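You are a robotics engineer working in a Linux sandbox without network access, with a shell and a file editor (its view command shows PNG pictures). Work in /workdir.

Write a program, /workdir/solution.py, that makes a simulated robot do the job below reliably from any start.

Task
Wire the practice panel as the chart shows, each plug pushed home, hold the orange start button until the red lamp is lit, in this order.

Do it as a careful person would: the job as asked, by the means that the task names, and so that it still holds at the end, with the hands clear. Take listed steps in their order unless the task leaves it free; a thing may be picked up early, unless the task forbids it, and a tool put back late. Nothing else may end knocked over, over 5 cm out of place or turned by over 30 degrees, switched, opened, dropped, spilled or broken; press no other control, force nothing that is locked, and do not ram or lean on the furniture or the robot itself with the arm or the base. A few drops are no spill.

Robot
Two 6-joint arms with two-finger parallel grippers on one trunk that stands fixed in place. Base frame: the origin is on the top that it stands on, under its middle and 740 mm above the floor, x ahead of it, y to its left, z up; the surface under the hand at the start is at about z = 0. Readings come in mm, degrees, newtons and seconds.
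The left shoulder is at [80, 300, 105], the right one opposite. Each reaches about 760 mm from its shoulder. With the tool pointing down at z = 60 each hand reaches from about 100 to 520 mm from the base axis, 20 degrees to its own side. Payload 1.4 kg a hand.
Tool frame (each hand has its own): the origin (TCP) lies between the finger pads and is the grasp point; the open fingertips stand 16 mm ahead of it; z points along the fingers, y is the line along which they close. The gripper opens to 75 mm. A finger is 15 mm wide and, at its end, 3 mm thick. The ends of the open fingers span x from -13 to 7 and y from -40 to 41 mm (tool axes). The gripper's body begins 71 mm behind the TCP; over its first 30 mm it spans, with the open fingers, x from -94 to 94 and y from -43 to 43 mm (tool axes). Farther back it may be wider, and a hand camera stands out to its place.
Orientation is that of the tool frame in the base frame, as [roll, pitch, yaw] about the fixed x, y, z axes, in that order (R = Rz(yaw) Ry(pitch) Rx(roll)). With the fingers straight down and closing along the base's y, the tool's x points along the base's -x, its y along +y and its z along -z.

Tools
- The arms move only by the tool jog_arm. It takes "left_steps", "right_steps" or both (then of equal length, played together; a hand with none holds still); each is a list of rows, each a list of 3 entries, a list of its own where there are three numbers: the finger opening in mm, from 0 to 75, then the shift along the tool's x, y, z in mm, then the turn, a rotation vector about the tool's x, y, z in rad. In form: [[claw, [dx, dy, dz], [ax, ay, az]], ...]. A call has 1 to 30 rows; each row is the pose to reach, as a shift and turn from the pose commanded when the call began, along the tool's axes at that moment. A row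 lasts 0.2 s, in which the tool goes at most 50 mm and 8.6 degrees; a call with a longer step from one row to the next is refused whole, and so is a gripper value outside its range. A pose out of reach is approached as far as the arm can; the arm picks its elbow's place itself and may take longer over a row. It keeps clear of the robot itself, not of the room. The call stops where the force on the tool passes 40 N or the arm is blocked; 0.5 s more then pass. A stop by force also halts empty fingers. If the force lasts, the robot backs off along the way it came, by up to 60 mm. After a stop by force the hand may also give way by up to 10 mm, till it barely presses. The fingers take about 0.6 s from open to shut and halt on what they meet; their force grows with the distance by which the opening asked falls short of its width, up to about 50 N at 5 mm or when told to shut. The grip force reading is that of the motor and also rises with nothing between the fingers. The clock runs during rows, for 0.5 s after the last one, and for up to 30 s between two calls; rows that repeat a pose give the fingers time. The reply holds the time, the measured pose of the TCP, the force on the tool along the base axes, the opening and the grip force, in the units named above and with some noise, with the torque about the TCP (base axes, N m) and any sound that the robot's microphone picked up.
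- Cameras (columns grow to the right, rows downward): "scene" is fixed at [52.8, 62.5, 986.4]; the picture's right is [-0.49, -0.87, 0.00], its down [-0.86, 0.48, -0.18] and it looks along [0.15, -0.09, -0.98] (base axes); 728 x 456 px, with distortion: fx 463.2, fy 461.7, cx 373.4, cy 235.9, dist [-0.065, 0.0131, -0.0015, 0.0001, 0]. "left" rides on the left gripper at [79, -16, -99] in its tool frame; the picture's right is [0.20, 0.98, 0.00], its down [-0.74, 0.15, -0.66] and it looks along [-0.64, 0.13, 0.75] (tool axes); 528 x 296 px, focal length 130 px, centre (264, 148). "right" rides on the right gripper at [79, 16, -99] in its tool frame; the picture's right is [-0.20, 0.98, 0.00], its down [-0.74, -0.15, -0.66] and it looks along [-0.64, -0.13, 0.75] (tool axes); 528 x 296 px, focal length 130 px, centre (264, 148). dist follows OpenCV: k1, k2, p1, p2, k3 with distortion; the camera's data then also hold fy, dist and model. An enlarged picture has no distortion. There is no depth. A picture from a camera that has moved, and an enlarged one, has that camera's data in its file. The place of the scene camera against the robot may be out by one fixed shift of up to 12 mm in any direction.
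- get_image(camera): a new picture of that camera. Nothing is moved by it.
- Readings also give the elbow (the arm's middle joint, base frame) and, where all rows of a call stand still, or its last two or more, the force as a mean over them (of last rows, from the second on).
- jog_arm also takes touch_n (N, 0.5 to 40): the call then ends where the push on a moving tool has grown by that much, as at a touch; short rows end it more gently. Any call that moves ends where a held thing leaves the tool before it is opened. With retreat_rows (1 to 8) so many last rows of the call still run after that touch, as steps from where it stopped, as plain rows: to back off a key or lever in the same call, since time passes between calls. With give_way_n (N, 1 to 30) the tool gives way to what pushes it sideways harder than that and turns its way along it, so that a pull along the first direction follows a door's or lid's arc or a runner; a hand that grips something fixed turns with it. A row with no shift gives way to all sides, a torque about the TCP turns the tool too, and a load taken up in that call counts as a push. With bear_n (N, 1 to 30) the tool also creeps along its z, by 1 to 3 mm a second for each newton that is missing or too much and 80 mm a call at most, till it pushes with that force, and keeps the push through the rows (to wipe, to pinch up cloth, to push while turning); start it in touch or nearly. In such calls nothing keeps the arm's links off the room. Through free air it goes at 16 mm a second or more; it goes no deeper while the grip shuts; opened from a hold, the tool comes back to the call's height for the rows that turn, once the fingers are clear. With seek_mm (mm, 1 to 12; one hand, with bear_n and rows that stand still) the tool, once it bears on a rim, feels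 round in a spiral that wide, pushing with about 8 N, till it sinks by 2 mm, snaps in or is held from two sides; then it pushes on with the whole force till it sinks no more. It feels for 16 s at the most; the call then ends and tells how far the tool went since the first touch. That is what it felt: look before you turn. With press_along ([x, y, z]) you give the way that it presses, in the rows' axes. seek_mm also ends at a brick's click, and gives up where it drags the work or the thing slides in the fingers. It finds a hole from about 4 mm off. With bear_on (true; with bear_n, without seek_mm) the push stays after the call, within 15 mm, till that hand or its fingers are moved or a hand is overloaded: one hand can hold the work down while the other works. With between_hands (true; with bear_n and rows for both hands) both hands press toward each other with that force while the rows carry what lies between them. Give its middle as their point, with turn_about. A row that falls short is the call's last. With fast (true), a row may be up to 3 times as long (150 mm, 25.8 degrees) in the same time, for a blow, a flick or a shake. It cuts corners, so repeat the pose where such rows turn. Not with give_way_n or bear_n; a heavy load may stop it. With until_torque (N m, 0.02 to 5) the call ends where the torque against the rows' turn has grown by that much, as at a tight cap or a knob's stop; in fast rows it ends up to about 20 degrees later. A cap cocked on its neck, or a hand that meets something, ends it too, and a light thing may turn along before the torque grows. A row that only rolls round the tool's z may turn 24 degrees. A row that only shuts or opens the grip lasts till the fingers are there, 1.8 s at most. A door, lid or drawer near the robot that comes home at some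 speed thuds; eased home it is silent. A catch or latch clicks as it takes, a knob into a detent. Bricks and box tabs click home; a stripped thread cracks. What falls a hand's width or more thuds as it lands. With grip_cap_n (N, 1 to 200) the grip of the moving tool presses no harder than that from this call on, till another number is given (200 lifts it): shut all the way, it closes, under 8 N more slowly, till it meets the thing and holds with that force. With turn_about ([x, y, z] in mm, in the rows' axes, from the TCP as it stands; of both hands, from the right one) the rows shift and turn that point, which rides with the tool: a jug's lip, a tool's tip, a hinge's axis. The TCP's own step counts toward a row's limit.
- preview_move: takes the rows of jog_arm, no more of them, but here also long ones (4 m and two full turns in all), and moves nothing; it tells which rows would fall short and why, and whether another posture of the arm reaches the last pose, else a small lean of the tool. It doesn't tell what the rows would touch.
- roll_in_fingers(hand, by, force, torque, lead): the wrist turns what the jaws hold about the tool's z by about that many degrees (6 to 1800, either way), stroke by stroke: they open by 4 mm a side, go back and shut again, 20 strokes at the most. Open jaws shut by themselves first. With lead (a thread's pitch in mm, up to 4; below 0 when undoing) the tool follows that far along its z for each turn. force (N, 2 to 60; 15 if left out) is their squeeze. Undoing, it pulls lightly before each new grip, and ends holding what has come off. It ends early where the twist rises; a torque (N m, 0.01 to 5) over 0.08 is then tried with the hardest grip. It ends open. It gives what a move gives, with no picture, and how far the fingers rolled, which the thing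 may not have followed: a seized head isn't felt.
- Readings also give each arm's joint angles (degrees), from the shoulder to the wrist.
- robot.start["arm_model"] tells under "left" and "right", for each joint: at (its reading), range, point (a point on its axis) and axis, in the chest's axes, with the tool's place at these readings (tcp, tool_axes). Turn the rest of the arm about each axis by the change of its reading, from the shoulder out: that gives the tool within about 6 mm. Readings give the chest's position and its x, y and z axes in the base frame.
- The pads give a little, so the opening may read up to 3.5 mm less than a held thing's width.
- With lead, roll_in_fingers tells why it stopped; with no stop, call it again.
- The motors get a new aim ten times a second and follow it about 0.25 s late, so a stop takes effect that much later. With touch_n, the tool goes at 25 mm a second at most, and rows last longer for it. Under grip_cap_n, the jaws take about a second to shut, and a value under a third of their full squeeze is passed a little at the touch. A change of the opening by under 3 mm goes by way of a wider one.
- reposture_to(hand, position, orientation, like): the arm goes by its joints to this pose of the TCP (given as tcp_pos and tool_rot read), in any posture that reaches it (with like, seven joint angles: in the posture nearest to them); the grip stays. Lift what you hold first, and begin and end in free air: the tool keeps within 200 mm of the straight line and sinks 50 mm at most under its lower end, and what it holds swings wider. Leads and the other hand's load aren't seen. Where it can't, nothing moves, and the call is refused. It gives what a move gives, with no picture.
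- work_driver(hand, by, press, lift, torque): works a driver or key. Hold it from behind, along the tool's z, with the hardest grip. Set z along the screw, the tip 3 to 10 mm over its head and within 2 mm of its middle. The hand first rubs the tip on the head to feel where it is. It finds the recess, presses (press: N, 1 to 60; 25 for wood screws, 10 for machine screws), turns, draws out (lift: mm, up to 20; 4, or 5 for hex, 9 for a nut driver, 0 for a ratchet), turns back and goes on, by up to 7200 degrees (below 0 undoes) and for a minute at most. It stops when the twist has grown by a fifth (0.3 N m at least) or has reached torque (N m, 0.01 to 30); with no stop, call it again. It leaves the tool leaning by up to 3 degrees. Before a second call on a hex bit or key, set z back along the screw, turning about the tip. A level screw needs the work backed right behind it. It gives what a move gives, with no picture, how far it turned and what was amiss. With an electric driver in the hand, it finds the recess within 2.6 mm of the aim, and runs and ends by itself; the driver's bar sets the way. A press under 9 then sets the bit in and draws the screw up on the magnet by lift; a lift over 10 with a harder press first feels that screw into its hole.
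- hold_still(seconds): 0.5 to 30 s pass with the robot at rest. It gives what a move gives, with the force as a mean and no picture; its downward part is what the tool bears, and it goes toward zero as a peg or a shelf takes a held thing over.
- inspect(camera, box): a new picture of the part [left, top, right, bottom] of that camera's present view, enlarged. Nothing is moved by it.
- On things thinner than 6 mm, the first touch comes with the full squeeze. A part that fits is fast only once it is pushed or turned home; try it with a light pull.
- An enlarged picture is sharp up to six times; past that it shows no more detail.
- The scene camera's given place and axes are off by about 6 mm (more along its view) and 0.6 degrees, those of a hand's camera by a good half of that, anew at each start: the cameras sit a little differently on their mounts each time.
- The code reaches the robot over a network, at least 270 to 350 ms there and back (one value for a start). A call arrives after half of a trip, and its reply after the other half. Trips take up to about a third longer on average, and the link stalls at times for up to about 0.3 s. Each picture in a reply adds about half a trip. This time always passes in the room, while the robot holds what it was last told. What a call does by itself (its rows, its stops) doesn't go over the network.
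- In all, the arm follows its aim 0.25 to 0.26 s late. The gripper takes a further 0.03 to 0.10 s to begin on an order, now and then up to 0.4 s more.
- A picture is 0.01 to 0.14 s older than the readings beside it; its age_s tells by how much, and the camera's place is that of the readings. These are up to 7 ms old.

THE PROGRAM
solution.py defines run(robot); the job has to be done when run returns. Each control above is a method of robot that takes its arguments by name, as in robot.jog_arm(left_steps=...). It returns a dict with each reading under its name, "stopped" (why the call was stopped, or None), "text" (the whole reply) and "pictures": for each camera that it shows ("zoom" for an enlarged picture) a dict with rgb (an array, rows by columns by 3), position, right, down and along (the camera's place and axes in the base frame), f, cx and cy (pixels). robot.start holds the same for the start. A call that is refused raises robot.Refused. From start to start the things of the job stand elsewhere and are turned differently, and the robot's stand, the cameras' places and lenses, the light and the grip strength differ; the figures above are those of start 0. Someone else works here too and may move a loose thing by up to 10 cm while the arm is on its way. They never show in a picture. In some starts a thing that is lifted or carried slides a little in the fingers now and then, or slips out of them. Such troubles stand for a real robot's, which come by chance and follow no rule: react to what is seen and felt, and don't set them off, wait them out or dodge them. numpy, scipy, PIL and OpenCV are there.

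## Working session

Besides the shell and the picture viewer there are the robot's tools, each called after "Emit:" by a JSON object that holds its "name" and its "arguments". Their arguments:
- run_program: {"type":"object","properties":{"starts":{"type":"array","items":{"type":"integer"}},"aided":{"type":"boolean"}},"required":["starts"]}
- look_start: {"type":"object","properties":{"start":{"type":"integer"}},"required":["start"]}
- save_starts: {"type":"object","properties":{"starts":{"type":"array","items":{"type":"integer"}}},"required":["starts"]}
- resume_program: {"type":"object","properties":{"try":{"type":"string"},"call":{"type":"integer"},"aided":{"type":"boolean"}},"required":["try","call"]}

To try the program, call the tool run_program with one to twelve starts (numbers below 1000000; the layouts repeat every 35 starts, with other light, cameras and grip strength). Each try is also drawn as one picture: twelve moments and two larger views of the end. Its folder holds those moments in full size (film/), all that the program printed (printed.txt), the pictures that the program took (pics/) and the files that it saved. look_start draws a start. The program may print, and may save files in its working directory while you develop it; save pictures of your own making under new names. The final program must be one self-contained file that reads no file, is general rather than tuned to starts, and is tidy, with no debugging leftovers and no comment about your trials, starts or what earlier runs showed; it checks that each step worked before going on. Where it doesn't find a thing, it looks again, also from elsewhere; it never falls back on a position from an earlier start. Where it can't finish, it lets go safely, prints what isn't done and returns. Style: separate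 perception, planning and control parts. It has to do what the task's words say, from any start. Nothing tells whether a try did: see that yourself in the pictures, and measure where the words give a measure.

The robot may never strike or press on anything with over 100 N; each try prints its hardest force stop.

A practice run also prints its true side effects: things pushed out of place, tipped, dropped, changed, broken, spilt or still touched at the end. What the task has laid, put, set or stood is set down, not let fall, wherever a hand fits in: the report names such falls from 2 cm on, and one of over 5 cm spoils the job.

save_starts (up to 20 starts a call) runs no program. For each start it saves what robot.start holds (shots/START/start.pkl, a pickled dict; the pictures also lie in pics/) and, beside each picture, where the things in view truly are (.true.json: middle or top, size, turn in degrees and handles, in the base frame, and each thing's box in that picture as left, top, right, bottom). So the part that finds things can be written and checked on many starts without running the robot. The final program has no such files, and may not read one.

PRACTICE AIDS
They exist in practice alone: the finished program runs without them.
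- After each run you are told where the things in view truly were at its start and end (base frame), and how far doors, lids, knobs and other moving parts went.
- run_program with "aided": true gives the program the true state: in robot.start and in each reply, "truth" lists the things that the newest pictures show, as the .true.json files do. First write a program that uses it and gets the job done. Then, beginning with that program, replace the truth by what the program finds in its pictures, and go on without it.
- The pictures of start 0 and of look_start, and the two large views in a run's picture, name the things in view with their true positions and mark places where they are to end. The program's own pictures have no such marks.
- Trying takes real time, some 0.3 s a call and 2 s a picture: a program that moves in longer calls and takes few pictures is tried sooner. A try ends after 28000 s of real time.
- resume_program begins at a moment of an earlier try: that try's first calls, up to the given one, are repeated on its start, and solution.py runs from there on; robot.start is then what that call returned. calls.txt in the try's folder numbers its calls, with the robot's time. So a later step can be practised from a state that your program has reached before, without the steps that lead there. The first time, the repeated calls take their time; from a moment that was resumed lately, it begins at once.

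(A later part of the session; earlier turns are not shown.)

```bash
cd /workdir && cat parts/f_planning.py
```

```text
# ======================================================================================================
# Planning
# ======================================================================================================

BEST_GRIP_ANGLE, GRIP_ANGLES = 30.0, (10.0, 43.0)
PICK_OPENING, RELEASE_OPENING, WIDE_OPEN = 27.0, 20.0, 74.0
PIVOT_HEIGHT, PIVOT_SWING, WRIST_GIVE = 65.0, 54.0, 5.0
LEASH, EASY_FORCE, SNAP_FORCE = 255.0, 12.0, 20.0

# Ways to straddle a plug: the opening, how askew and how far off its middle the plug may lie, the least free room, the cost.
STRADDLES = [(PICK_OPENING, 20, 0, 0, 0), (38, 40, 0, 0, 0.5), (19, 11, 0, 0, 4.5), (19, 11, 2.5, 0, 5.5),
             (19, 11, -2.5, 0, 5.5), (19, 11, 4.5, -2, 7), (19, 11, -4.5, -2, 7)]


def hand_balls(opening, camera_y):
    """Balls (x, y, z, radius) that cover a hand with some room for error, in the tool's frame."""
    finger = [(5, 14, 2), (-2, 14, 2), (3.5, 5, 3.5), (-9, 5, 3.5), (2, -8, 5.5), (-20, -7, 5.5), (-27, -15, 7), (0, -24, 8),
              (-35, -24, 8), (-44, -34, 10), (-2, -44, 11), (-28, -44, 11), (-53, -44, 11), (-67, -53, 12), (-82, -62, 14)]
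    return np.array([(x, side * (opening / 2 + 0.8 * r), z, r) for x, z, r in finger for side in (-1, 1)]
                    + [(x, y, -77, 18) for x in (-6, -44, -82) for y in (-30, 0, 30)]
                    + [(-44, 0, z, 38) for z in (-110, -140, -170)]
                    + [(20, 0, -122, 16), (55, camera_y / 2, -118, 16), (88, camera_y, -109, 26)])


def plug_balls(held):
    along = np.array([(16, 2.5), (8, 2.5), (-4, 6.5), (-17, 6.5), (-30, 6.5)])
    return np.c_[apply(held, along[:, :1] * UP), along[:, 1]]


def tilted(camera_side, tilt):
    """Tool rotations with the fingers down and the camera toward a level direction, sunk by a tilt."""
    angle = np.radians(tilt)[..., None]
    return frame(-np.cos(angle) * UP - np.sin(angle) * camera_side, np.cross(camera_side, UP), np.zeros(3))[..., :3, :3]


def shortfall(value, wanted):
    return np.maximum(1 - value / wanted, 0) ** 2


def overreach(sites, far_end, free):
    """The cost of taking a plug so far from its lead's other plug that this one may be dragged along."""
    return 0 if far_end is None else np.maximum(length(sites - far_end) - free, 0) / 25


@dataclass
class Choice:
    """A planned tool pose, what it costs, and the direction and the finger opening that belong to it."""
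    cost: float
    tool: np.ndarray
    way: np.ndarray = None
    opening: float = None


def least_cost(choices):
    return choices[0].cost if choices else 999.0


def is_shallow(grasp):
    """A hand that leans sideways, or squeezes in beside something, holds a plug only by the fingers' ends."""
    return abs(grasp.tool[2, 1]) > 0.2 or grasp.opening < PICK_OPENING


@dataclass
class Room:
    """What the hands have to keep clear of. A socket is listed as blocked each time a plug fails to go in."""
    pole: np.ndarray
    chart: np.ndarray = None
    seated: dict = field(default_factory=dict)
    blocked: list = field(default_factory=list)

    def plug_distance(self, points):
        return reduce(np.minimum, [segment_distance(points, top_of(socket), top_of(socket) + 65 * UP) - PLUG_RADIUS
                                   for socket in self.seated], np.full(points.shape[:-1], 999.0))

    def sight_room(self, eyes, target):
        """How far the lines of sight to a target pass from the seated plugs."""
        return self.plug_distance(target + np.linspace(0, 1, 25)[:, None] * (eyes - target)[:, None]).min(1)

    @staticmethod
    def hides(eyes, target):
        """Whether the panel is in the lines of sight to a target."""
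        points = target + np.linspace(0.05, 1, 25)[:, None] * (eyes - target)[..., None, :]
        return box_distance(points, *FIXED_BOXES[0]).min(-1) < 3

    def solid_distance(self, points):
        """How far points are from the panel and the plugs in it."""
        return np.minimum(box_distance(points, *FIXED_BOXES[0]), self.plug_distance(points))

    def distance(self, points):
        x, _, z = np.moveaxis(points, -1, 0)
        from_pole = length(points[..., :2] - self.pole[:2])
        distances = [z, BACK_WALL - x, from_pole - 26, np.maximum(from_pole - 52, z - 40), self.plug_distance(points)]
        distances += [box_distance(points, *box) for box in FIXED_BOXES]
        if self.chart is None:
            distances.append(box_distance(points, *CHART_ZONE))
        else:
            local = apply(inv(self.chart), points)
            behind = box_distance(local, CHART_SIZE * [0, -0.5, 0], CHART_SIZE * [1, 0.5, 1])
            distances.append(np.maximum(local @ CHART_NORMAL, behind) - 10)
        return reduce(np.minimum, distances)


class Planner:
    """Chooses poses and routes for one arm while the other stands still. It shuns postures that have failed."""

    def __init__(self, room, arm, other):
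        self.room, self.arm, self.other, self.shunned = room, arm, other, []

    def shun(self, tool):
        self.shunned.append(self.arm.model.solve(tool)[0])

    def own_room(self, q, balls):
        """The least free room between a hand and its own arm or the camera pole, for a stack of joint angles."""
        model = self.arm.model
        hand, joints = apply(model.tool(q), balls[:, :3]), model.skeleton(q)
        upper_arm = joints[:, :1] + np.linspace(0, 0.8, 6)[:, None] * (joints[:, 1:2] - joints[:, :1])
        distances = [length(hand[:, :, None] - upper_arm[:, None]).min(2) - 42, length(hand[..., :2] - self.room.pole[:2]) - 26,
                     segment_distance(hand, model.foot, model.foot + 90 * UP) - 50]
        return (reduce(np.minimum, distances) - balls[:, 3]).min(1)

    def other_distance(self, points):
        other = self.other
        chain = [other.model.foot, *other.model.skeleton(other.q)]
        rods = [*zip(chain, chain[1:], (55, 50, 45, 45, 42)), (chain[4], other.tool[:3, 3], 65), (chain[4], other.camera[:3, 3], 40)]
        return reduce(np.minimum, [segment_distance(points, a, b) - radius for a, b, radius in rods])

    def clearance(self, q, opening, held=None):
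        """The least free room around the arm for a stack of joint angles."""
        model = self.arm.model
        balls = hand_balls(opening, model.seat[1, 3])
        balls = balls if held is None else np.r_[balls, plug_balls(held)]
        joints = model.skeleton(q)
        links = [joints[:, k] + share * (joints[:, k + 1] - joints[:, k]) for k in (0, 1) for share in (0.25, 0.5, 0.75, 1)]
        points = np.concatenate([apply(model.tool(q), balls[:, :3]), np.stack(links, 1), joints[:, 3:]], 1)
        distances = np.minimum(self.room.distance(points), self.other_distance(points)) - np.r_[balls[:, 3], [45] * 8, 42, 42]
        return np.minimum(distances.min(1), self.own_room(q, balls))

    @staticmethod
    def slack(tools, anchor):
        """How much farther the hand can take a lead from its fixed end."""
        return np.full(tools.shape[:-2], LEASH) - (0 if anchor is None else length(tools[..., :3, 3] - anchor))

    def rate(self, stages, opening, least=0.0, wanted=12.0, held=None, anchor=None):
        """What it costs to go through each row of tool poses (stage, option, 4, 4); infinite where it cannot."""
        stages = np.asarray(stages)
        q, margin = self.arm.model.solve(stages)
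        margin = margin.min(0)
        costs, able = np.full(len(margin), np.inf), np.flatnonzero(margin > 1.5)
        if len(able):
            q = q[:, able]
            clear = np.min([self.clearance(stage, opening, held) for stage in q], 0)
            clear = np.minimum(clear, self.slack(stages[:, able], anchor).min(0))
            twist = ((q[0, :, 4] - 90) / 60) ** 2 + (q[0, :, 5] / 150) ** 2
            twist += sum(9 * shortfall(length(q - failed).min(0), 50) for failed in self.shunned)
            costs[able] = np.where(clear < least, np.inf, twist + 4 * shortfall(margin[able], 10) + 4 * shortfall(clear, wanted))
        return costs

    @staticmethod
    def ranked(costs, tools, ways=None, opening=None):
        return [Choice(costs[i], tools[i], None if ways is None else ways[i], opening)
                for i in np.argsort(costs) if np.isfinite(costs[i])]

    def rests(self):
        """Folded poses off to the arm's own side, where it is out of the way and out of the picture."""
        model = self.arm.model
        ahead, outward = bearing(model.base[:3, 0]), np.sign(model.kinematics.foot[1])
        swing, reach = grid(np.r_[-30:91:15.0], [230.0, 270.0])
        way = heading(ahead + outward * swing)
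        tools = pose(tilted(-way, np.full(len(way), 35.0)), model.foot + reach[:, None] * way + 200 * UP)
        return self.ranked(self.rate([tools], WIDE_OPEN, 5, 60) + ((swing - 55) / 50) ** 2 + reach / 200, tools)

    def outlooks(self, target, stand_off, clearance, tilts=(10, 25, 40, 55), slants=(0,)):
        """Poses from which the camera has a target in free view: ahead of the fingers, or by a slant between them."""
        azimuth, tilt, roll, distance, slant = grid(np.r_[0:360:20.0], tilts, [-30.0, 0, 30], stand_off, slants)
        R = tilted(heading(azimuth), tilt) @ turn(UP, roll)
        tools = pose(R, target - distance[:, None] * (R @ turn([0, 1, 0], -slant))[:, :, 2])
        hidden = shortfall(self.room.sight_room(apply(tools, self.arm.model.seat[:3, 3]), target), 12)
        return self.ranked(self.rate([tools], WIDE_OPEN, clearance, clearance + 30) + (tilt / 90) ** 2 + 2 * hidden, tools)

    def lookouts(self, target):
        """Outlooks from which the plug in the other hand is seen from the side."""
        choices = self.outlooks(target, [130.0, 170.0, 220.0, 280.0, 350.0], 20, (0, 12, 24, 36, 48), (0, 25, 50))
        for choice in choices:
            sight = apply(choice.tool, self.arm.model.seat[:3, 3]) - target
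            sideways, steepness = abs(unit(sight) @ self.other.tool[:3, 1]), dip(-sight)
            hidden = self.room.sight_room(np.array([target + sight]), target + 20 * UP)[0] < 4
            choice.cost += 8 * shortfall(sideways, 0.85) + 20 * (sideways < 0.35) + 3 * hidden + length(sight) / 150
            choice.cost += ((steepness - 35) / 14) ** 4
        return sorted((choice for choice in choices if choice.cost < 20), key=lambda choice: choice.cost)

    def unlike(self, choices, count):
        """The best choice and others that differ most from it and from each other in their joint angles."""
        q = self.arm.model.solve(np.array([choice.tool for choice in choices]).reshape(-1, 4, 4))[0]
        costs, taken = np.array([choice.cost for choice in choices]), [0][:len(choices)]
        while 0 < len(taken) < min(count, len(choices)):
            taken.append(int((length(q[:, None] - q[taken]).min(1) - 12 * costs).argmax()))
        return [choices[i] for i in taken]

    def grasps(self, plug, others=()):
        """Ways to take a loose plug by its body, best first. Each way is the direction to come in from."""
        model, axis, choices = self.arm.model, plug[:3, 2], []
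        azimuth, tip, lean = grid(np.r_[0:360:9.0], np.r_[-24:25:8.0], np.r_[-24:25:8.0])
        turns = tilted(heading(bearing(axis) + azimuth), -tip) @ turn([1, 0, 0], lean)
        across, skew, along = np.moveaxis(axis @ turns, 1, 0)
        skew, to_turn = np.degrees(np.arcsin(skew.clip(-1, 1))), np.abs(np.degrees(np.arctan2(across, along)) - BEST_GRIP_ANGLE)
        plain = np.minimum(to_turn / 15 + 3 * (to_turn > PIVOT_SWING + 6), 8 + np.abs(along))
        plain += (lean / 9) ** 2 + (skew / 16) ** 2
        for opening, most_skew, aside, least, extra in STRADDLES:
            fair = (np.abs(skew) < most_skew) & (plain + extra < least_cost(choices) + 2)
            R, balls = turns[fair], hand_balls(opening, model.seat[1, 3])
            if not len(R):
                continue
            tools = placed(R, PINCH + [0, aside, 0], apply(plug, [0, 0, -HOLD_BACK]))
            ways = unit(UP - R[:, 2:, 1] * R[:, :, 1] - 0.5 * R[:, :, 2])
            costs = plain[fair] + extra + self.rate([shifted(tools, rise * ways) for rise in (8, 45)], opening, least, 5)
            hand = apply(shifted(tools, -2 * UP), balls[:, :3])
            sunk = (self.room.solid_distance(hand) - balls[:, 3])[:, 8:].min(1)
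            on_button = (box_distance(hand, *BUTTON_ZONE) < balls[:, 3]).any(1)
            costs += np.where(on_button | (sunk < least - 2), np.inf, 3 * shortfall(sunk, 8))
            costs += 6 * shortfall(self.own_room(model.solve(tools)[0], balls), 30)
            costs += 2 * self.room.hides(apply(tools, model.seat[:3, 3]) + 24 * ways, apply(plug, PLUG_MIDDLE))
            tips = apply(tools, [[1, side * (opening / 2 + 1.5), FINGER_TIP] for side in (-1, 1)])
            for other in others:
                costs += 12 * shortfall(segment_distance(tips, *apply(other, PLUG_ENDS)).min(1) - PLUG_RADIUS, 9)
            choices = sorted(choices + self.ranked(costs, tools, ways, opening), key=lambda choice: choice.cost)
        return choices

    def pivots(self, held, here, toward, far_end=None, anchor=None):
        """Poses in which a wall of the panel has turned a held plug upright. Each way leads back from that wall.

        To spare the wrist, the hand may come at the wall askew."""
        angle = grip_angle(held)
        turned = np.clip(BEST_GRIP_ANGLE - WRIST_GIVE * np.sign(angle - BEST_GRIP_ANGLE) - angle, -PIVOT_SWING, PIVOT_SWING)
        walls, outs = square_outline(PIVOT_HEIGHT * UP, PANEL_HALF, 11)
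        site, askew, extra = grid(np.arange(len(walls)), np.r_[-30:31:6.0], [0.0, 10.0])
        sites, ways = walls[site] + PLUG_RADIUS * outs[site], heading(bearing(outs[site]) + askew)
        tools = placed(tilted(np.sign(turned) * ways, angle + turned - np.sign(turned) * extra), PINCH, sites)
        start = self.pivot_start(held, tools, ways)
        costs = self.rate([tools, start, shifted(start, 45 * UP)], 2 * PLUG_RADIUS, 0, 6, anchor=anchor)
        costs += self.rate([start], 2 * PLUG_RADIUS, 0, 6, held) / 2 + 1.5 * (extra > 0) + (askew / 18) ** 2
        costs += overreach(sites, far_end, 150)
        return self.ranked(costs + length(sites - here) / 60 + length(sites - toward) / 150, tools, ways)

    @staticmethod
    def pivot_start(held, tool, way):
        """The pose from which the pin sets out toward the wall, low enough to ride up it."""
        tip = apply(tool @ held, PIN_TIP)
        beyond = ((apply(tool, PINCH) - tip) * way).sum(-1) - PLUG_RADIUS
        return shifted(tool, (beyond[..., None] + 12) * way - np.clip(tip[..., 2:] - 24, 0, 16) * UP)

    def insertions(self, held, socket, anchor=None):
        """Tool poses with the held plug home in a socket. The camera sees the socket, and the arm has room to push."""
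        model = self.arm.model
        tools = seated_plug(socket) @ pose(turn(UP, np.r_[0:360:10.0]), np.zeros(3)) @ inv(held)
        stages = [tools, shifted(tools, (PIN_LENGTH + 4) * UP), shifted(tools, 70 * UP)]
        costs = self.rate(stages, RELEASE_OPENING, 0, 14, anchor=anchor)
        aims = model.aim_to_press(model.solve(tools)[0], held[:3, 3], SNAP_FORCE + 2)
        costs += 3 * shortfall(self.own_room(aims, hand_balls(0, model.seat[1, 3])) + 15, 25).clip(0, 3)
        costs += 3 * shortfall(model.kinematics.margin(aims) + 2, 6).clip(0, 3)
        free = self.room.sight_room(apply(stages[1], model.seat[:3, 3]), top_of(socket))
        return self.ranked(costs + np.where(free < 4, np.inf, 4 * shortfall(free, 22)), tools)

    def stir(self, held, count):
        """Joint angles that bring the held pin down beside its place, across it, round it as there is room, and back.

        From one count to the next it comes down on another side."""
        model, here = self.arm.model, self.arm.tool
        offsets = np.r_[0:25 if count == 1 else 45:4.0][:, None, None] * heading(137 * count + np.r_[0:391:15.0]) - UP
        q, margin = model.solve(shifted(here, offsets))
        clear = self.clearance(q.reshape(-1, 6), 2 * PLUG_RADIUS, held).reshape(margin.shape)
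        widest = np.cumprod((clear[1:] > min(clear[0, 0], 0) - 1) & (margin[1:] > 1), 0).sum(0)
        beside = offsets[min(widest[12], 4), 12]
        entry = model.solve(shifted(here, np.array([28 * UP, beside + 28 * UP, beside, -UP])))[0]
        return [*entry, *q[widest, np.arange(len(widest))], self.arm.q]

    def drags(self, held, anchor=None):
        """Poses to which the hand can slide a plug that it holds on the table. Each way is its pin's direction."""
        start = shifted(self.arm.tool, 6 * UP)
        azimuth, distance, twist = grid(np.r_[0:360:20.0], [35.0, 60.0], [-30.0, 0, 30])
        stages = [placed(turn(UP, share * twist) @ start[:3, :3], PINCH,
                         apply(start, PINCH) + share * distance[:, None] * heading(azimuth)) for share in (0.25, 0.6, 1)]
        plugs = stages[-1] @ held
        free = self.room.solid_distance(apply(plugs, PLUG_ENDS)).min(1)
        costs = self.rate(stages, 2 * PLUG_RADIUS, -4, 3, held, anchor) + 10 * shortfall(free, 50) + (twist / 40) ** 2
        return self.ranked(costs, stages[-1], heading(bearing(plugs[:, :3, 2])))

    def tows(self, held, plug):
        """Poses in which the lead of a held plug has pulled its other plug out into the open."""
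        azimuth, height, pull = grid(np.r_[0:360:10.0], [140.0, 220.0], [80.0, 150.0])
        ways, end = heading(azimuth), apply(plug, PLUG_ENDS[0])
        sites = end + np.sqrt((CORD_LENGTH + pull) ** 2 - height ** 2)[:, None] * ways + height[:, None] * UP
        tools = pose(tilted(heading(bearing(self.arm.model.foot - sites)), height / 6), sites)
        cord = end + np.linspace(0.1, 0.9, 17)[:, None, None] * (sites - end)
        towed = (end + (pull - 25)[:, None] * ways) * [1, 1, 0] + PLUG_RADIUS * UP
        feet = np.array([self.arm.model.foot, self.other.model.foot])
        costs = self.rate([tools], 2 * PLUG_RADIUS, 15, 50, held) + pull / 70
        costs += 8 * shortfall(np.minimum(self.room.distance(cord), length(cord[..., None, :2] - feet[:, :2]).min(-1) - 45).min(0), 10).clip(0, 3)
        costs += 10 * shortfall(self.room.solid_distance(towed).clip(0), 70) + 30 * shortfall(length(towed[:, None] - feet).min(1), 190)
        return self.ranked(costs, tools)

    def berths(self, held, near, others, far_end=None, anchor=None):
        """Poses that lay a held plug on the open table, as flat as the hand can. Each way is its pin's direction."""
        sites = np.concatenate([square_outline(np.zeros(3), PANEL_HALF + apart, 7)[0] for apart in (70, 120)])
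        site, azimuth = grid(np.arange(len(sites)), np.r_[0:360:30.0])
        side = np.sign(grip_angle(held))
        R = tilted(heading(azimuth), np.full(len(site), np.clip(grip_angle(held) - 90 * side, -24, 24)))
        tools, balls = placed(R, PINCH, sites[site]), np.r_[plug_balls(held), hand_balls(0, 0)[:4]]
        tools = shifted(tools, -(apply(tools[0], balls[:, :3])[:, 2] - balls[:, 3]).min() * UP)
        costs = self.rate([shifted(tools, rise * UP) for rise in (8, 60)], RELEASE_OPENING, 0, 6, anchor=anchor)
        costs += sum(8 * shortfall(length(sites[site] - other[:3, 3]), 70) for other in others)
        costs += overreach(sites[site], far_end, 220) + 3 * (sites[site, 0] > PANEL_HALF[0])
        return self.ranked(costs + length(sites[site] - near) / 80, tools, side * heading(azimuth))

    def handiest(self, berths, held):
        """The berth of a held plug from which this arm can take it best."""
        def cost(berth):
            grasps = self.grasps(frame(berth.way, UP, np.r_[(berth.tool @ held)[:2, 3], PLUG_RADIUS]))
            return berth.cost + least_cost(grasps)
        return min(berths[:60:2], key=cost)

    def presses(self, button, lamp):
        """Poses with the shut fingertips on a button and a lamp in the camera's view."""
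        azimuth, tilt = grid(np.r_[0:360:15.0], [0.0, 10, 20, 30])
        tools = placed(tilted(heading(azimuth), tilt), SHUT_TIPS, button)
        costs = self.rate([shifted(tools, rise * UP) for rise in (6, 35, 70)], 0, 0, 5)
        crowd = self.room.plug_distance(apply(tools, hand_balls(0, 0)[:, :3])).min(1)
        eyes = apply(tools, self.arm.model.seat[:3, 3])
        hidden = shortfall(self.room.sight_room(eyes, lamp), 20) + shortfall(angle_between(lamp - eyes, button - eyes), 12)
        return self.ranked(costs + ((tilt - 15) / 20) ** 2 + 4 * shortfall(crowd, 50) + 4 * hidden, tools)

    def route(self, goal, opening, held=None, anchor=None):
        """Joint angles to pass on the way to a goal, keeping clear of everything; None if there is no way."""
        model, ends = self.arm.model, np.array([self.arm.q, goal])
        lifted = [model.solve(shifted(model.tool(ends), rise * UP))[0] for rise in (30, 70, 130)]
        raised = [ends + [0, -back, fold, -fold / 2, 0, 0] for back, fold in ((10, 0), (20, 8), (35, 25), (45, 15))]
        aside = [model.solve(shifted(model.tool(ends), 70 * way + 30 * UP))[0] for way in heading(np.r_[0:360:60.0])]
        for passes, leeway in ((lifted + raised, 2), (lifted + raised + aside, 7)):
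            nodes = np.r_[ends, np.clip(np.concatenate(passes), *(model.kinematics.limits + [3, -3]).T)]
            order = self.cheapest_way(nodes, leeway, opening, held, anchor)
            if order:
                return nodes[order]

    def cheapest_way(self, nodes, leeway, opening, held, anchor):
        """The nodes to pass from the first to the second. No room on the way is by a leeway tighter than at the ends."""
        pairs = np.array(np.triu_indices(len(nodes), 1))
        shares = (1 - np.cos(np.linspace(0, np.pi, 17)))[:, None] / 2
        paths = nodes[pairs[0], None] + shares * (nodes[pairs[1]] - nodes[pairs[0]])[:, None]
        tools = self.arm.model.tool(paths)
        steps = length(np.diff(tools[..., :3, 3], axis=1)) + 1.5 * length(np.diff(paths, axis=1))
        clear, slack = self.clearance(paths.reshape(-1, 6), opening, held).reshape(len(paths), -1), self.slack(tools, anchor)
        over_panel = np.maximum(1 - box_distance(tools[..., :2, 3], -PANEL_HALF, PANEL_HALF) / 60, 0).clip(0, 1)
        toll = 1 + 25 * shortfall(np.minimum(clear, slack), 30) + 8 * shortfall(tools[..., 2, 3], 110 + 90 * over_panel)
        costs = 30 + (steps * (toll[:, 1:] + toll[:, :-1]) / 2).sum(1)
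        allowed = np.all([room.min(1) > min(0, room[0, 0], room[0, -1]) - leeway for room in (clear, slack)], 0)
        graph = np.zeros((len(nodes), len(nodes)))
        graph[tuple(pairs[:, allowed])] = costs[allowed]
        totals, before = dijkstra(graph, directed=False, indices=0, return_predecessors=True)
        if not np.isfinite(totals[1]):
            return []
        order = [1]
        while before[order[0]] != 0:
            order.insert(0, before[order[0]])
        return order
```

```bash
cd /workdir && cat parts/a_geometry.py parts/b_models.py
```

```text
"""Wire the practice panel as its chart shows, then hold START until the RUN lamp is lit.

Every plug is picked from above, turned in the fingers against the panel's edge until it points
nearly along them, steered over its socket by the hand's camera and pushed home.

The parts are: geometry, models of the things and the robot, perception, planning, control, the job.
Lengths are in mm, angles in degrees. All places are in the panel's frame: the origin is on the table
under the panel's middle, x points away from the operator, y to the left and z up.
"""
import re
from contextlib import suppress
from dataclasses import dataclass, field
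from functools import partial, reduce
from itertools import combinations, product

import cv2
import numpy as np
from scipy.optimize import least_squares
from scipy.sparse.csgraph import dijkstra
from scipy.spatial.transform import Rotation

# ======================================================================================================
# Geometry
# ======================================================================================================

UP = np.array([0.0, 0.0, 1.0])
IDENTITY = np.eye(4)


def unit(v):
    v = np.asarray(v, float)
    return v / np.maximum(np.linalg.norm(v, axis=-1, keepdims=True), 1e-12)


def length(v):
    return np.linalg.norm(v, axis=-1)


def heading(degrees):
    """Level unit vectors."""
    angle = np.radians(degrees)
    return np.stack([np.cos(angle), np.sin(angle), 0 * angle], -1)


def bearing(v):
    return np.degrees(np.arctan2(v[..., 1], v[..., 0]))


def dipped(azimuth, slope):
    """Unit vectors with a bearing that point below the level by a slope."""
    angle = np.radians(slope)[..., None]
    return np.cos(angle) * heading(azimuth) - np.sin(angle) * UP


def dip(v):
    return np.degrees(np.arctan2(-v[..., 2], length(v[..., :2])))


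def angle_between(a, b):
    return np.degrees(np.arccos(np.clip((unit(a) * unit(b)).sum(-1), -1, 1)))


def turn(axis, degrees):
    """Rotation matrices about one axis."""
    cross = np.cross(np.eye(3), unit(axis))
    angle = np.radians(degrees)[..., None, None]
    return np.eye(3) + np.sin(angle) * cross + (1 - np.cos(angle)) * cross @ cross


def rotvec(R):
    return Rotation.from_matrix(R).as_rotvec(degrees=True)


def from_rotvec(v):
    return Rotation.from_rotvec(v, degrees=True).as_matrix()


def turn_onto(a, b):
    """The least rotation that takes direction a to direction b."""
    return from_rotvec(unit(np.cross(a, b)) * angle_between(a, b))


def pose(R, p):
    T = np.zeros(np.broadcast_shapes(np.shape(R)[:-2], np.shape(p)[:-1]) + (4, 4))
    T[..., :3, :3], T[..., :3, 3], T[..., 3, 3] = R, p, 1
    return T


def frame(z, y, origin):
    """The pose with the given z axis whose y axis is nearest to the given one."""
    z, x = unit(z), unit(np.cross(y, z))
    return pose(np.stack(np.broadcast_arrays(x, np.cross(z, x), z), -1), origin)


def inv(T):
    return np.linalg.inv(T)


def apply(T, points):
    """Points moved by one pose, or by each pose of a stack."""
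    points = np.asarray(points, float)
    shift = T[..., :3, 3] if points.ndim == 1 or T.ndim == 2 else T[..., None, :3, 3]
    return points @ np.swapaxes(T[..., :3, :3], -1, -2) + shift


def shifted(T, offset):
    return pose(T[..., :3, :3], T[..., :3, 3] + np.asarray(offset, float))


def nudged(T, change):
    """T turned about its own origin by the rotation vector change[:3] and shifted by change[3:]."""
    return pose(from_rotvec(change[:3]) @ T[:3, :3], T[:3, 3] + change[3:])


def change_between(A, B):
    """The change for which nudged(A, change) is B."""
    return np.concatenate([rotvec(B[..., :3, :3] @ np.swapaxes(A[..., :3, :3], -1, -2)),
                           B[..., :3, 3] - A[..., :3, 3]], -1)


def placed(R, local, world):
    """The pose with rotation R that brings a point of its own frame to a point of the world."""
    return pose(R, world - R @ local)


def nearest_rotation(columns):
    u, _, vt = np.linalg.svd(np.array(columns, float).T)
    return u @ vt


def grid(*ranges):
    return [values.ravel() for values in np.meshgrid(*ranges)]


def cube(middle, half):
    return middle + half * np.stack(grid([-1, 1], [-1, 1], [-1, 1]), 1)


def disc(middle, radius):
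    return middle + radius * heading(np.arange(12) * 30.0)


def segment_distance(points, a, b):
    share = np.clip((points - a) @ (b - a) / ((b - a) @ (b - a)), 0, 1)
    return length(points - a - share[..., None] * (b - a))


def box_distance(points, low, high):
    out = np.maximum(np.asarray(low) - points, points - np.asarray(high))
    return length(np.maximum(out, 0)) + np.minimum(out.max(-1), 0)
# ======================================================================================================
# Models of the things and the robot
# ======================================================================================================

PANEL_HALF, PANEL_TOP = np.array([85.0, 150.0]), 52.0
SOCKET_TOP, SOCKET_RADIUS, BUTTON_TRAVEL = 54.5, 7.5, 4.0
SOCKETS = {'+24 V': (12, 122), '0 V': (-48, 122), 'FUSE 1': (12, 76), 'FUSE 2': (-48, 76),
           'JOG 13': (-8, 27), 'JOG 14': (-52, 27), 'START 13': (-8, -25), 'START 14': (-52, -25),
           'RUN X1': (-8, -75), 'RUN X2': (-52, -75), 'READY X1': (-8, -122), 'READY X2': (-52, -122)}
# name: x, y, radius, foot, top, colour
FITTINGS = {'FUSE': (48, 76, 8, 52, 62, 'dark'), 'JOG': (48, 27, 13.5, 58, 66, 'orange'),
            'START': (48, -25, 13.5, 58, 66, 'orange'), 'RUN': (48, -75, 14.2, 52, 62, 'red'),
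            'READY': (48, -122, 14.2, 52, 62, 'green'), 'SUPPLY': (48, 122, 17, 52, 52, 'cyan')}
ROUND_PARTS = {name: (x, y, SOCKET_RADIUS, PANEL_TOP, SOCKET_TOP, {'+24 V': 'red', '0 V': 'blue'}.get(name, 'dark'))
               for name, (x, y) in SOCKETS.items()} | FITTINGS
LEAD_COLOURS, LEAD_LENGTH, CORD_LENGTH = ('red', 'yellow', 'green', 'blue'), 350.0, 295.0

# The chart leans on a stand and shows the panel enlarged. Its origin is the middle of its lower edge.
CHART_SCALE, CHART_MIDDLE, CHART_SIZE = 1.26, 156.0, np.array([195.0, 420.0, 268.0])
CHART_SLOPE = np.array([np.cos(np.radians(61.5)), 0, np.sin(np.radians(61.5))])
CHART_NORMAL = np.cross([0, 1, 0], -CHART_SLOPE)

# Boxes (low corner, high corner): the panel, its sockets, its fittings, room around JOG, and the neighbouring work place.
FIXED_BOXES = [([-85, -150, 0], [85, 150, PANEL_TOP]), ([-60, -130, 0], [20, 130, SOCKET_TOP]),
               ([34, -137, 0], [62, 85, 66]), ([29, 8, 0], [67, 46, 71]), ([215, 450, 0], [500, 950, 330])]
BUTTON_ZONE = ([27, -46, 0], [69, 48, 73])
WORK_ZONE = ([-345, -560], [290, 560])
CHART_ZONE, BACK_WALL = ([150, -340, 0], [450, 340, 280]), 405.0

# A plug's origin is where the pin leaves the body; z runs along the pin and y stands on a flat of the body.
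PIN_LENGTH, BODY_LENGTH, PLUG_RADIUS, BOOT_END = 18.0, 34.0, 6.0, 42.0
PIN_TIP, PLUG_MIDDLE = np.array([0, 0, PIN_LENGTH]), np.array([0, 0, -15.0])
PLUG_ENDS = np.array([-BOOT_END * UP, PIN_TIP])

# Where a plug picked off the table lies between the pads (tool frame), and how far behind its origin.
PINCH, HOLD_BACK, FINGER_TIP = np.array([-1.0, 0, 10.5]), 23.0, 16.0
FINGER_MARK, SHUT_TIPS = np.array([4.2, 1.5, 15.3]), np.array([2.0, 0, FINGER_TIP])
HELD_GAPS = (9.5, 14.0)


def top_of(name):
    x, y, _, _, top, _ = ROUND_PARTS[name]
    return np.array([x, y, top], float)


def on_chart(x, y):
    return (CHART_MIDDLE + CHART_SCALE * x) * CHART_SLOPE + [0, CHART_SCALE * y, 0]


def seated_plug(socket):
    return frame(-UP, [0, 1, 0], top_of(socket))


def held_plug(angle, hold_back=HOLD_BACK, sunk=0.0):
    """A plug in the tool's frame, turned by an angle from the fingers toward the camera and sunk away from it."""
    R = turn([0, 1, 0], np.float64(angle))
    return pose(R, PINCH + np.asarray(hold_back)[..., None] * R[..., 2] - np.asarray(sunk)[..., None] * R[..., 0])


def grip_angle(held):
    return np.degrees(np.arctan2(held[0, 2], held[2, 2]))


def grip_place(held):
    """The hold_back and sunk of a held plug."""
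    sunk, _, along = apply(inv(held), PINCH)
    return -along, sunk


def lathe(profile, sides):
    """Corners of a many-sided solid of revolution from (z, radius across the flats) pairs."""
    ring = heading((np.arange(sides) + 0.5) * 360 / sides) / np.cos(np.pi / sides)
    return np.concatenate([radius * ring + z * UP for z, radius in profile])


PLUG_PARTS = {'body': lathe([(0, 6), (-31, 6), (-BODY_LENGTH, 4.7)], 8),
              'boot': lathe([(-BODY_LENGTH, 3.7), (-BOOT_END, 2.5)], 12),
              'pin': lathe([(0, 2), (15.5, 2), (PIN_LENGTH, 0.8)], 12)}


class Kinematics:
    """Closed-form kinematics of one arm in the robot's frame, from the robot's description of its joints.

    The joints are swing, shoulder, elbow, wrist pitch, wrist yaw and roll."""

    USED = [0, 1, 3, 4, 5, 6]

    def __init__(self, description, chest):
        self.at, self.limits, points, axes = (np.array(description[key], float)[self.USED]
                                              for key in ('at', 'range', 'point', 'axis'))
        self.points, self.axes = points + chest, unit(axes)
        self.home = pose(nearest_rotation(description['tool_axes']), np.array(description['tcp']) + chest)
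        self.foot = self.points[0] * [1, 1, 0]
        wrist = self.points[5] + self.axes[5] * ((self.points[4] - self.points[5]) @ self.axes[5])
        self.wrist_in_tool = apply(inv(self.home), wrist)
        chain = (np.array([*self.points[1:4], wrist]) - self.foot) @ np.array([heading(bearing(wrist - self.foot)), UP]).T
        self.shoulder = chain[0]
        self.nose = wrist + 72 * unit(np.cross(wrist - self.points[3], np.cross(UP, wrist - self.foot)))
        self.upper, self.fore, self.neck = length(np.diff(chain, axis=0))
        self.signs = np.sign([self.axes[0, 2], 1, 1, 1, self.axes[4] @ -self.home[:3, 0], self.axes[5] @ self.home[:3, 2]])
        self.zero = np.zeros(6)
        self.zero = self.at - self.solve(self.home)[0]

    def links(self, q):
        """How the joint angles (..., 6) move each link from where the description has it."""
        T, moves = IDENTITY, []
        for point, axis, change in zip(self.points, self.axes, np.moveaxis(q - self.at, -1, 0)):
            T = T @ placed(turn(axis, change), point, point)
            moves.append(T)
        return moves

    def forward(self, q):
        return self.links(q)[-1] @ self.home

    def skeleton(self, q):
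        """The shoulder, the elbow, the forearm's end, the wrist, and the wrist's motor that stands out ahead of it."""
        moves = self.links(q)
        return np.stack([apply(moves[0], self.points[1]), apply(moves[1], self.points[2]), apply(moves[2], self.points[3]),
                         apply(moves[5] @ self.home, self.wrist_in_tool), apply(moves[3], self.nose)], -2)

    def solve(self, T):
        """Joint angles for tool poses (..., 4, 4), and how far they keep from the arm's limits."""
        wrist = apply(T, self.wrist_in_tool) - self.foot
        ahead = heading(bearing(wrist))
        x, y, z = (T[..., :3, k] for k in range(3))
        x_left, y_left, z_left = ((axis * np.cross(UP, ahead)).sum(-1) for axis in (x, y, z))
        pitch = np.arctan2((z * ahead).sum(-1), z[..., 2]) % (2 * np.pi)
        out = length(wrist[..., :2]) - self.neck * np.sin(pitch) - self.shoulder[0]
        up = wrist[..., 2] - self.neck * np.cos(pitch) - self.shoulder[1]
        span = np.hypot(out, up)

        def corner(a, b, c):
            return np.arccos(np.clip((a * a + b * b - c * c) / (2 * a * b), -1, 1))
        shoulder = np.arctan2(out, up) - corner(self.upper, span, self.fore)
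        elbow = np.pi - corner(self.upper, self.fore, span)
        angles = [np.radians(bearing(wrist)), shoulder, elbow, pitch - shoulder - elbow,
                  np.arcsin(np.clip(z_left, -1, 1)), np.arctan2(x_left, y_left)]
        q = np.degrees(np.stack(angles, -1)) * self.signs + self.zero
        return q, np.minimum(self.margin(q), self.upper + self.fore - 3 - span)

    def margin(self, q):
        return np.minimum(q - self.limits[:, 0], self.limits[:, 1] - q).min(-1)


class ArmModel:
    """Where a hand and its camera truly are for given joint readings.

    It learns the joints' offsets and the foot's pose from sightings of the panel. What is left over at the
    latest sighting is kept as a fix for the moves close by. The joints' stiffness is in N mm to the degree."""

    STIFFNESS = np.radians([80, 80, 80, 10, 10, 10]) * 1000
    SPREAD = np.r_[3, 3, 3, 3, 3, 3, 1, 1, 1, 15, 15, 3]
    SCATTER = np.r_[0.4, 0.4, 0.4, 1.5, 1.5, 1.5]

    def __init__(self, kinematics, robot_pose, seat):
        self.kinematics, self.seat = kinematics, seat
        self.drawn_foot = robot_pose @ pose(np.eye(3), kinematics.foot)
        self.errors, self.fix, self.sightings = np.zeros(12), IDENTITY, []

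    @property
    def base(self):
        return self.fix @ nudged(self.drawn_foot, self.errors[6:]) @ pose(np.eye(3), -self.kinematics.foot)

    @property
    def foot(self):
        return apply(self.base, self.kinematics.foot)

    @property
    def doubt(self):
        """By how many degrees and millimetres the camera's pose may be out."""
        return [(4.0, 20.0), (1.9, 10.0), (1.4, 7.0), (1.0, 5.0)][min(len(self.sightings), 3)]

    def tool(self, q):
        return self.base @ self.kinematics.forward(q + self.errors[:6])

    def skeleton(self, q):
        return apply(self.base, self.kinematics.skeleton(q + self.errors[:6]))

    def solve(self, T):
        true, margin = self.kinematics.solve(inv(self.base) @ T)
        q = true - self.errors[:6]
        return q, np.minimum(margin + 2, self.kinematics.margin(q))

    def aim_to_press(self, q, point, force):
        """The aim of the motors with which a point of the tool presses down with a force at these joint angles."""
        sinks = apply(self.tool(q[..., None, :]), point)[..., 2] - apply(self.tool(q[..., None, :] + np.eye(6)), point)[..., 2]
        return q + force * np.degrees(sinks) / self.STIFFNESS

    def learn(self, q, camera):
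        self.sightings = [(p, c) for p, c in self.sightings if np.abs(p - q).max() > 8] + [(q, camera)]
        joints, cameras = map(np.array, zip(*self.sightings))
        self.fix, tools = IDENTITY, cameras @ inv(self.seat)

        def misfit(errors):
            self.errors = errors
            return np.r_[(change_between(self.tool(joints), tools) / self.SCATTER).ravel(), errors / self.SPREAD]
        self.errors = least_squares(misfit, self.errors, loss='soft_l1', f_scale=2, x_scale=self.SPREAD, max_nfev=12).x
        self.fix = tools[-1] @ inv(self.tool(q))
```

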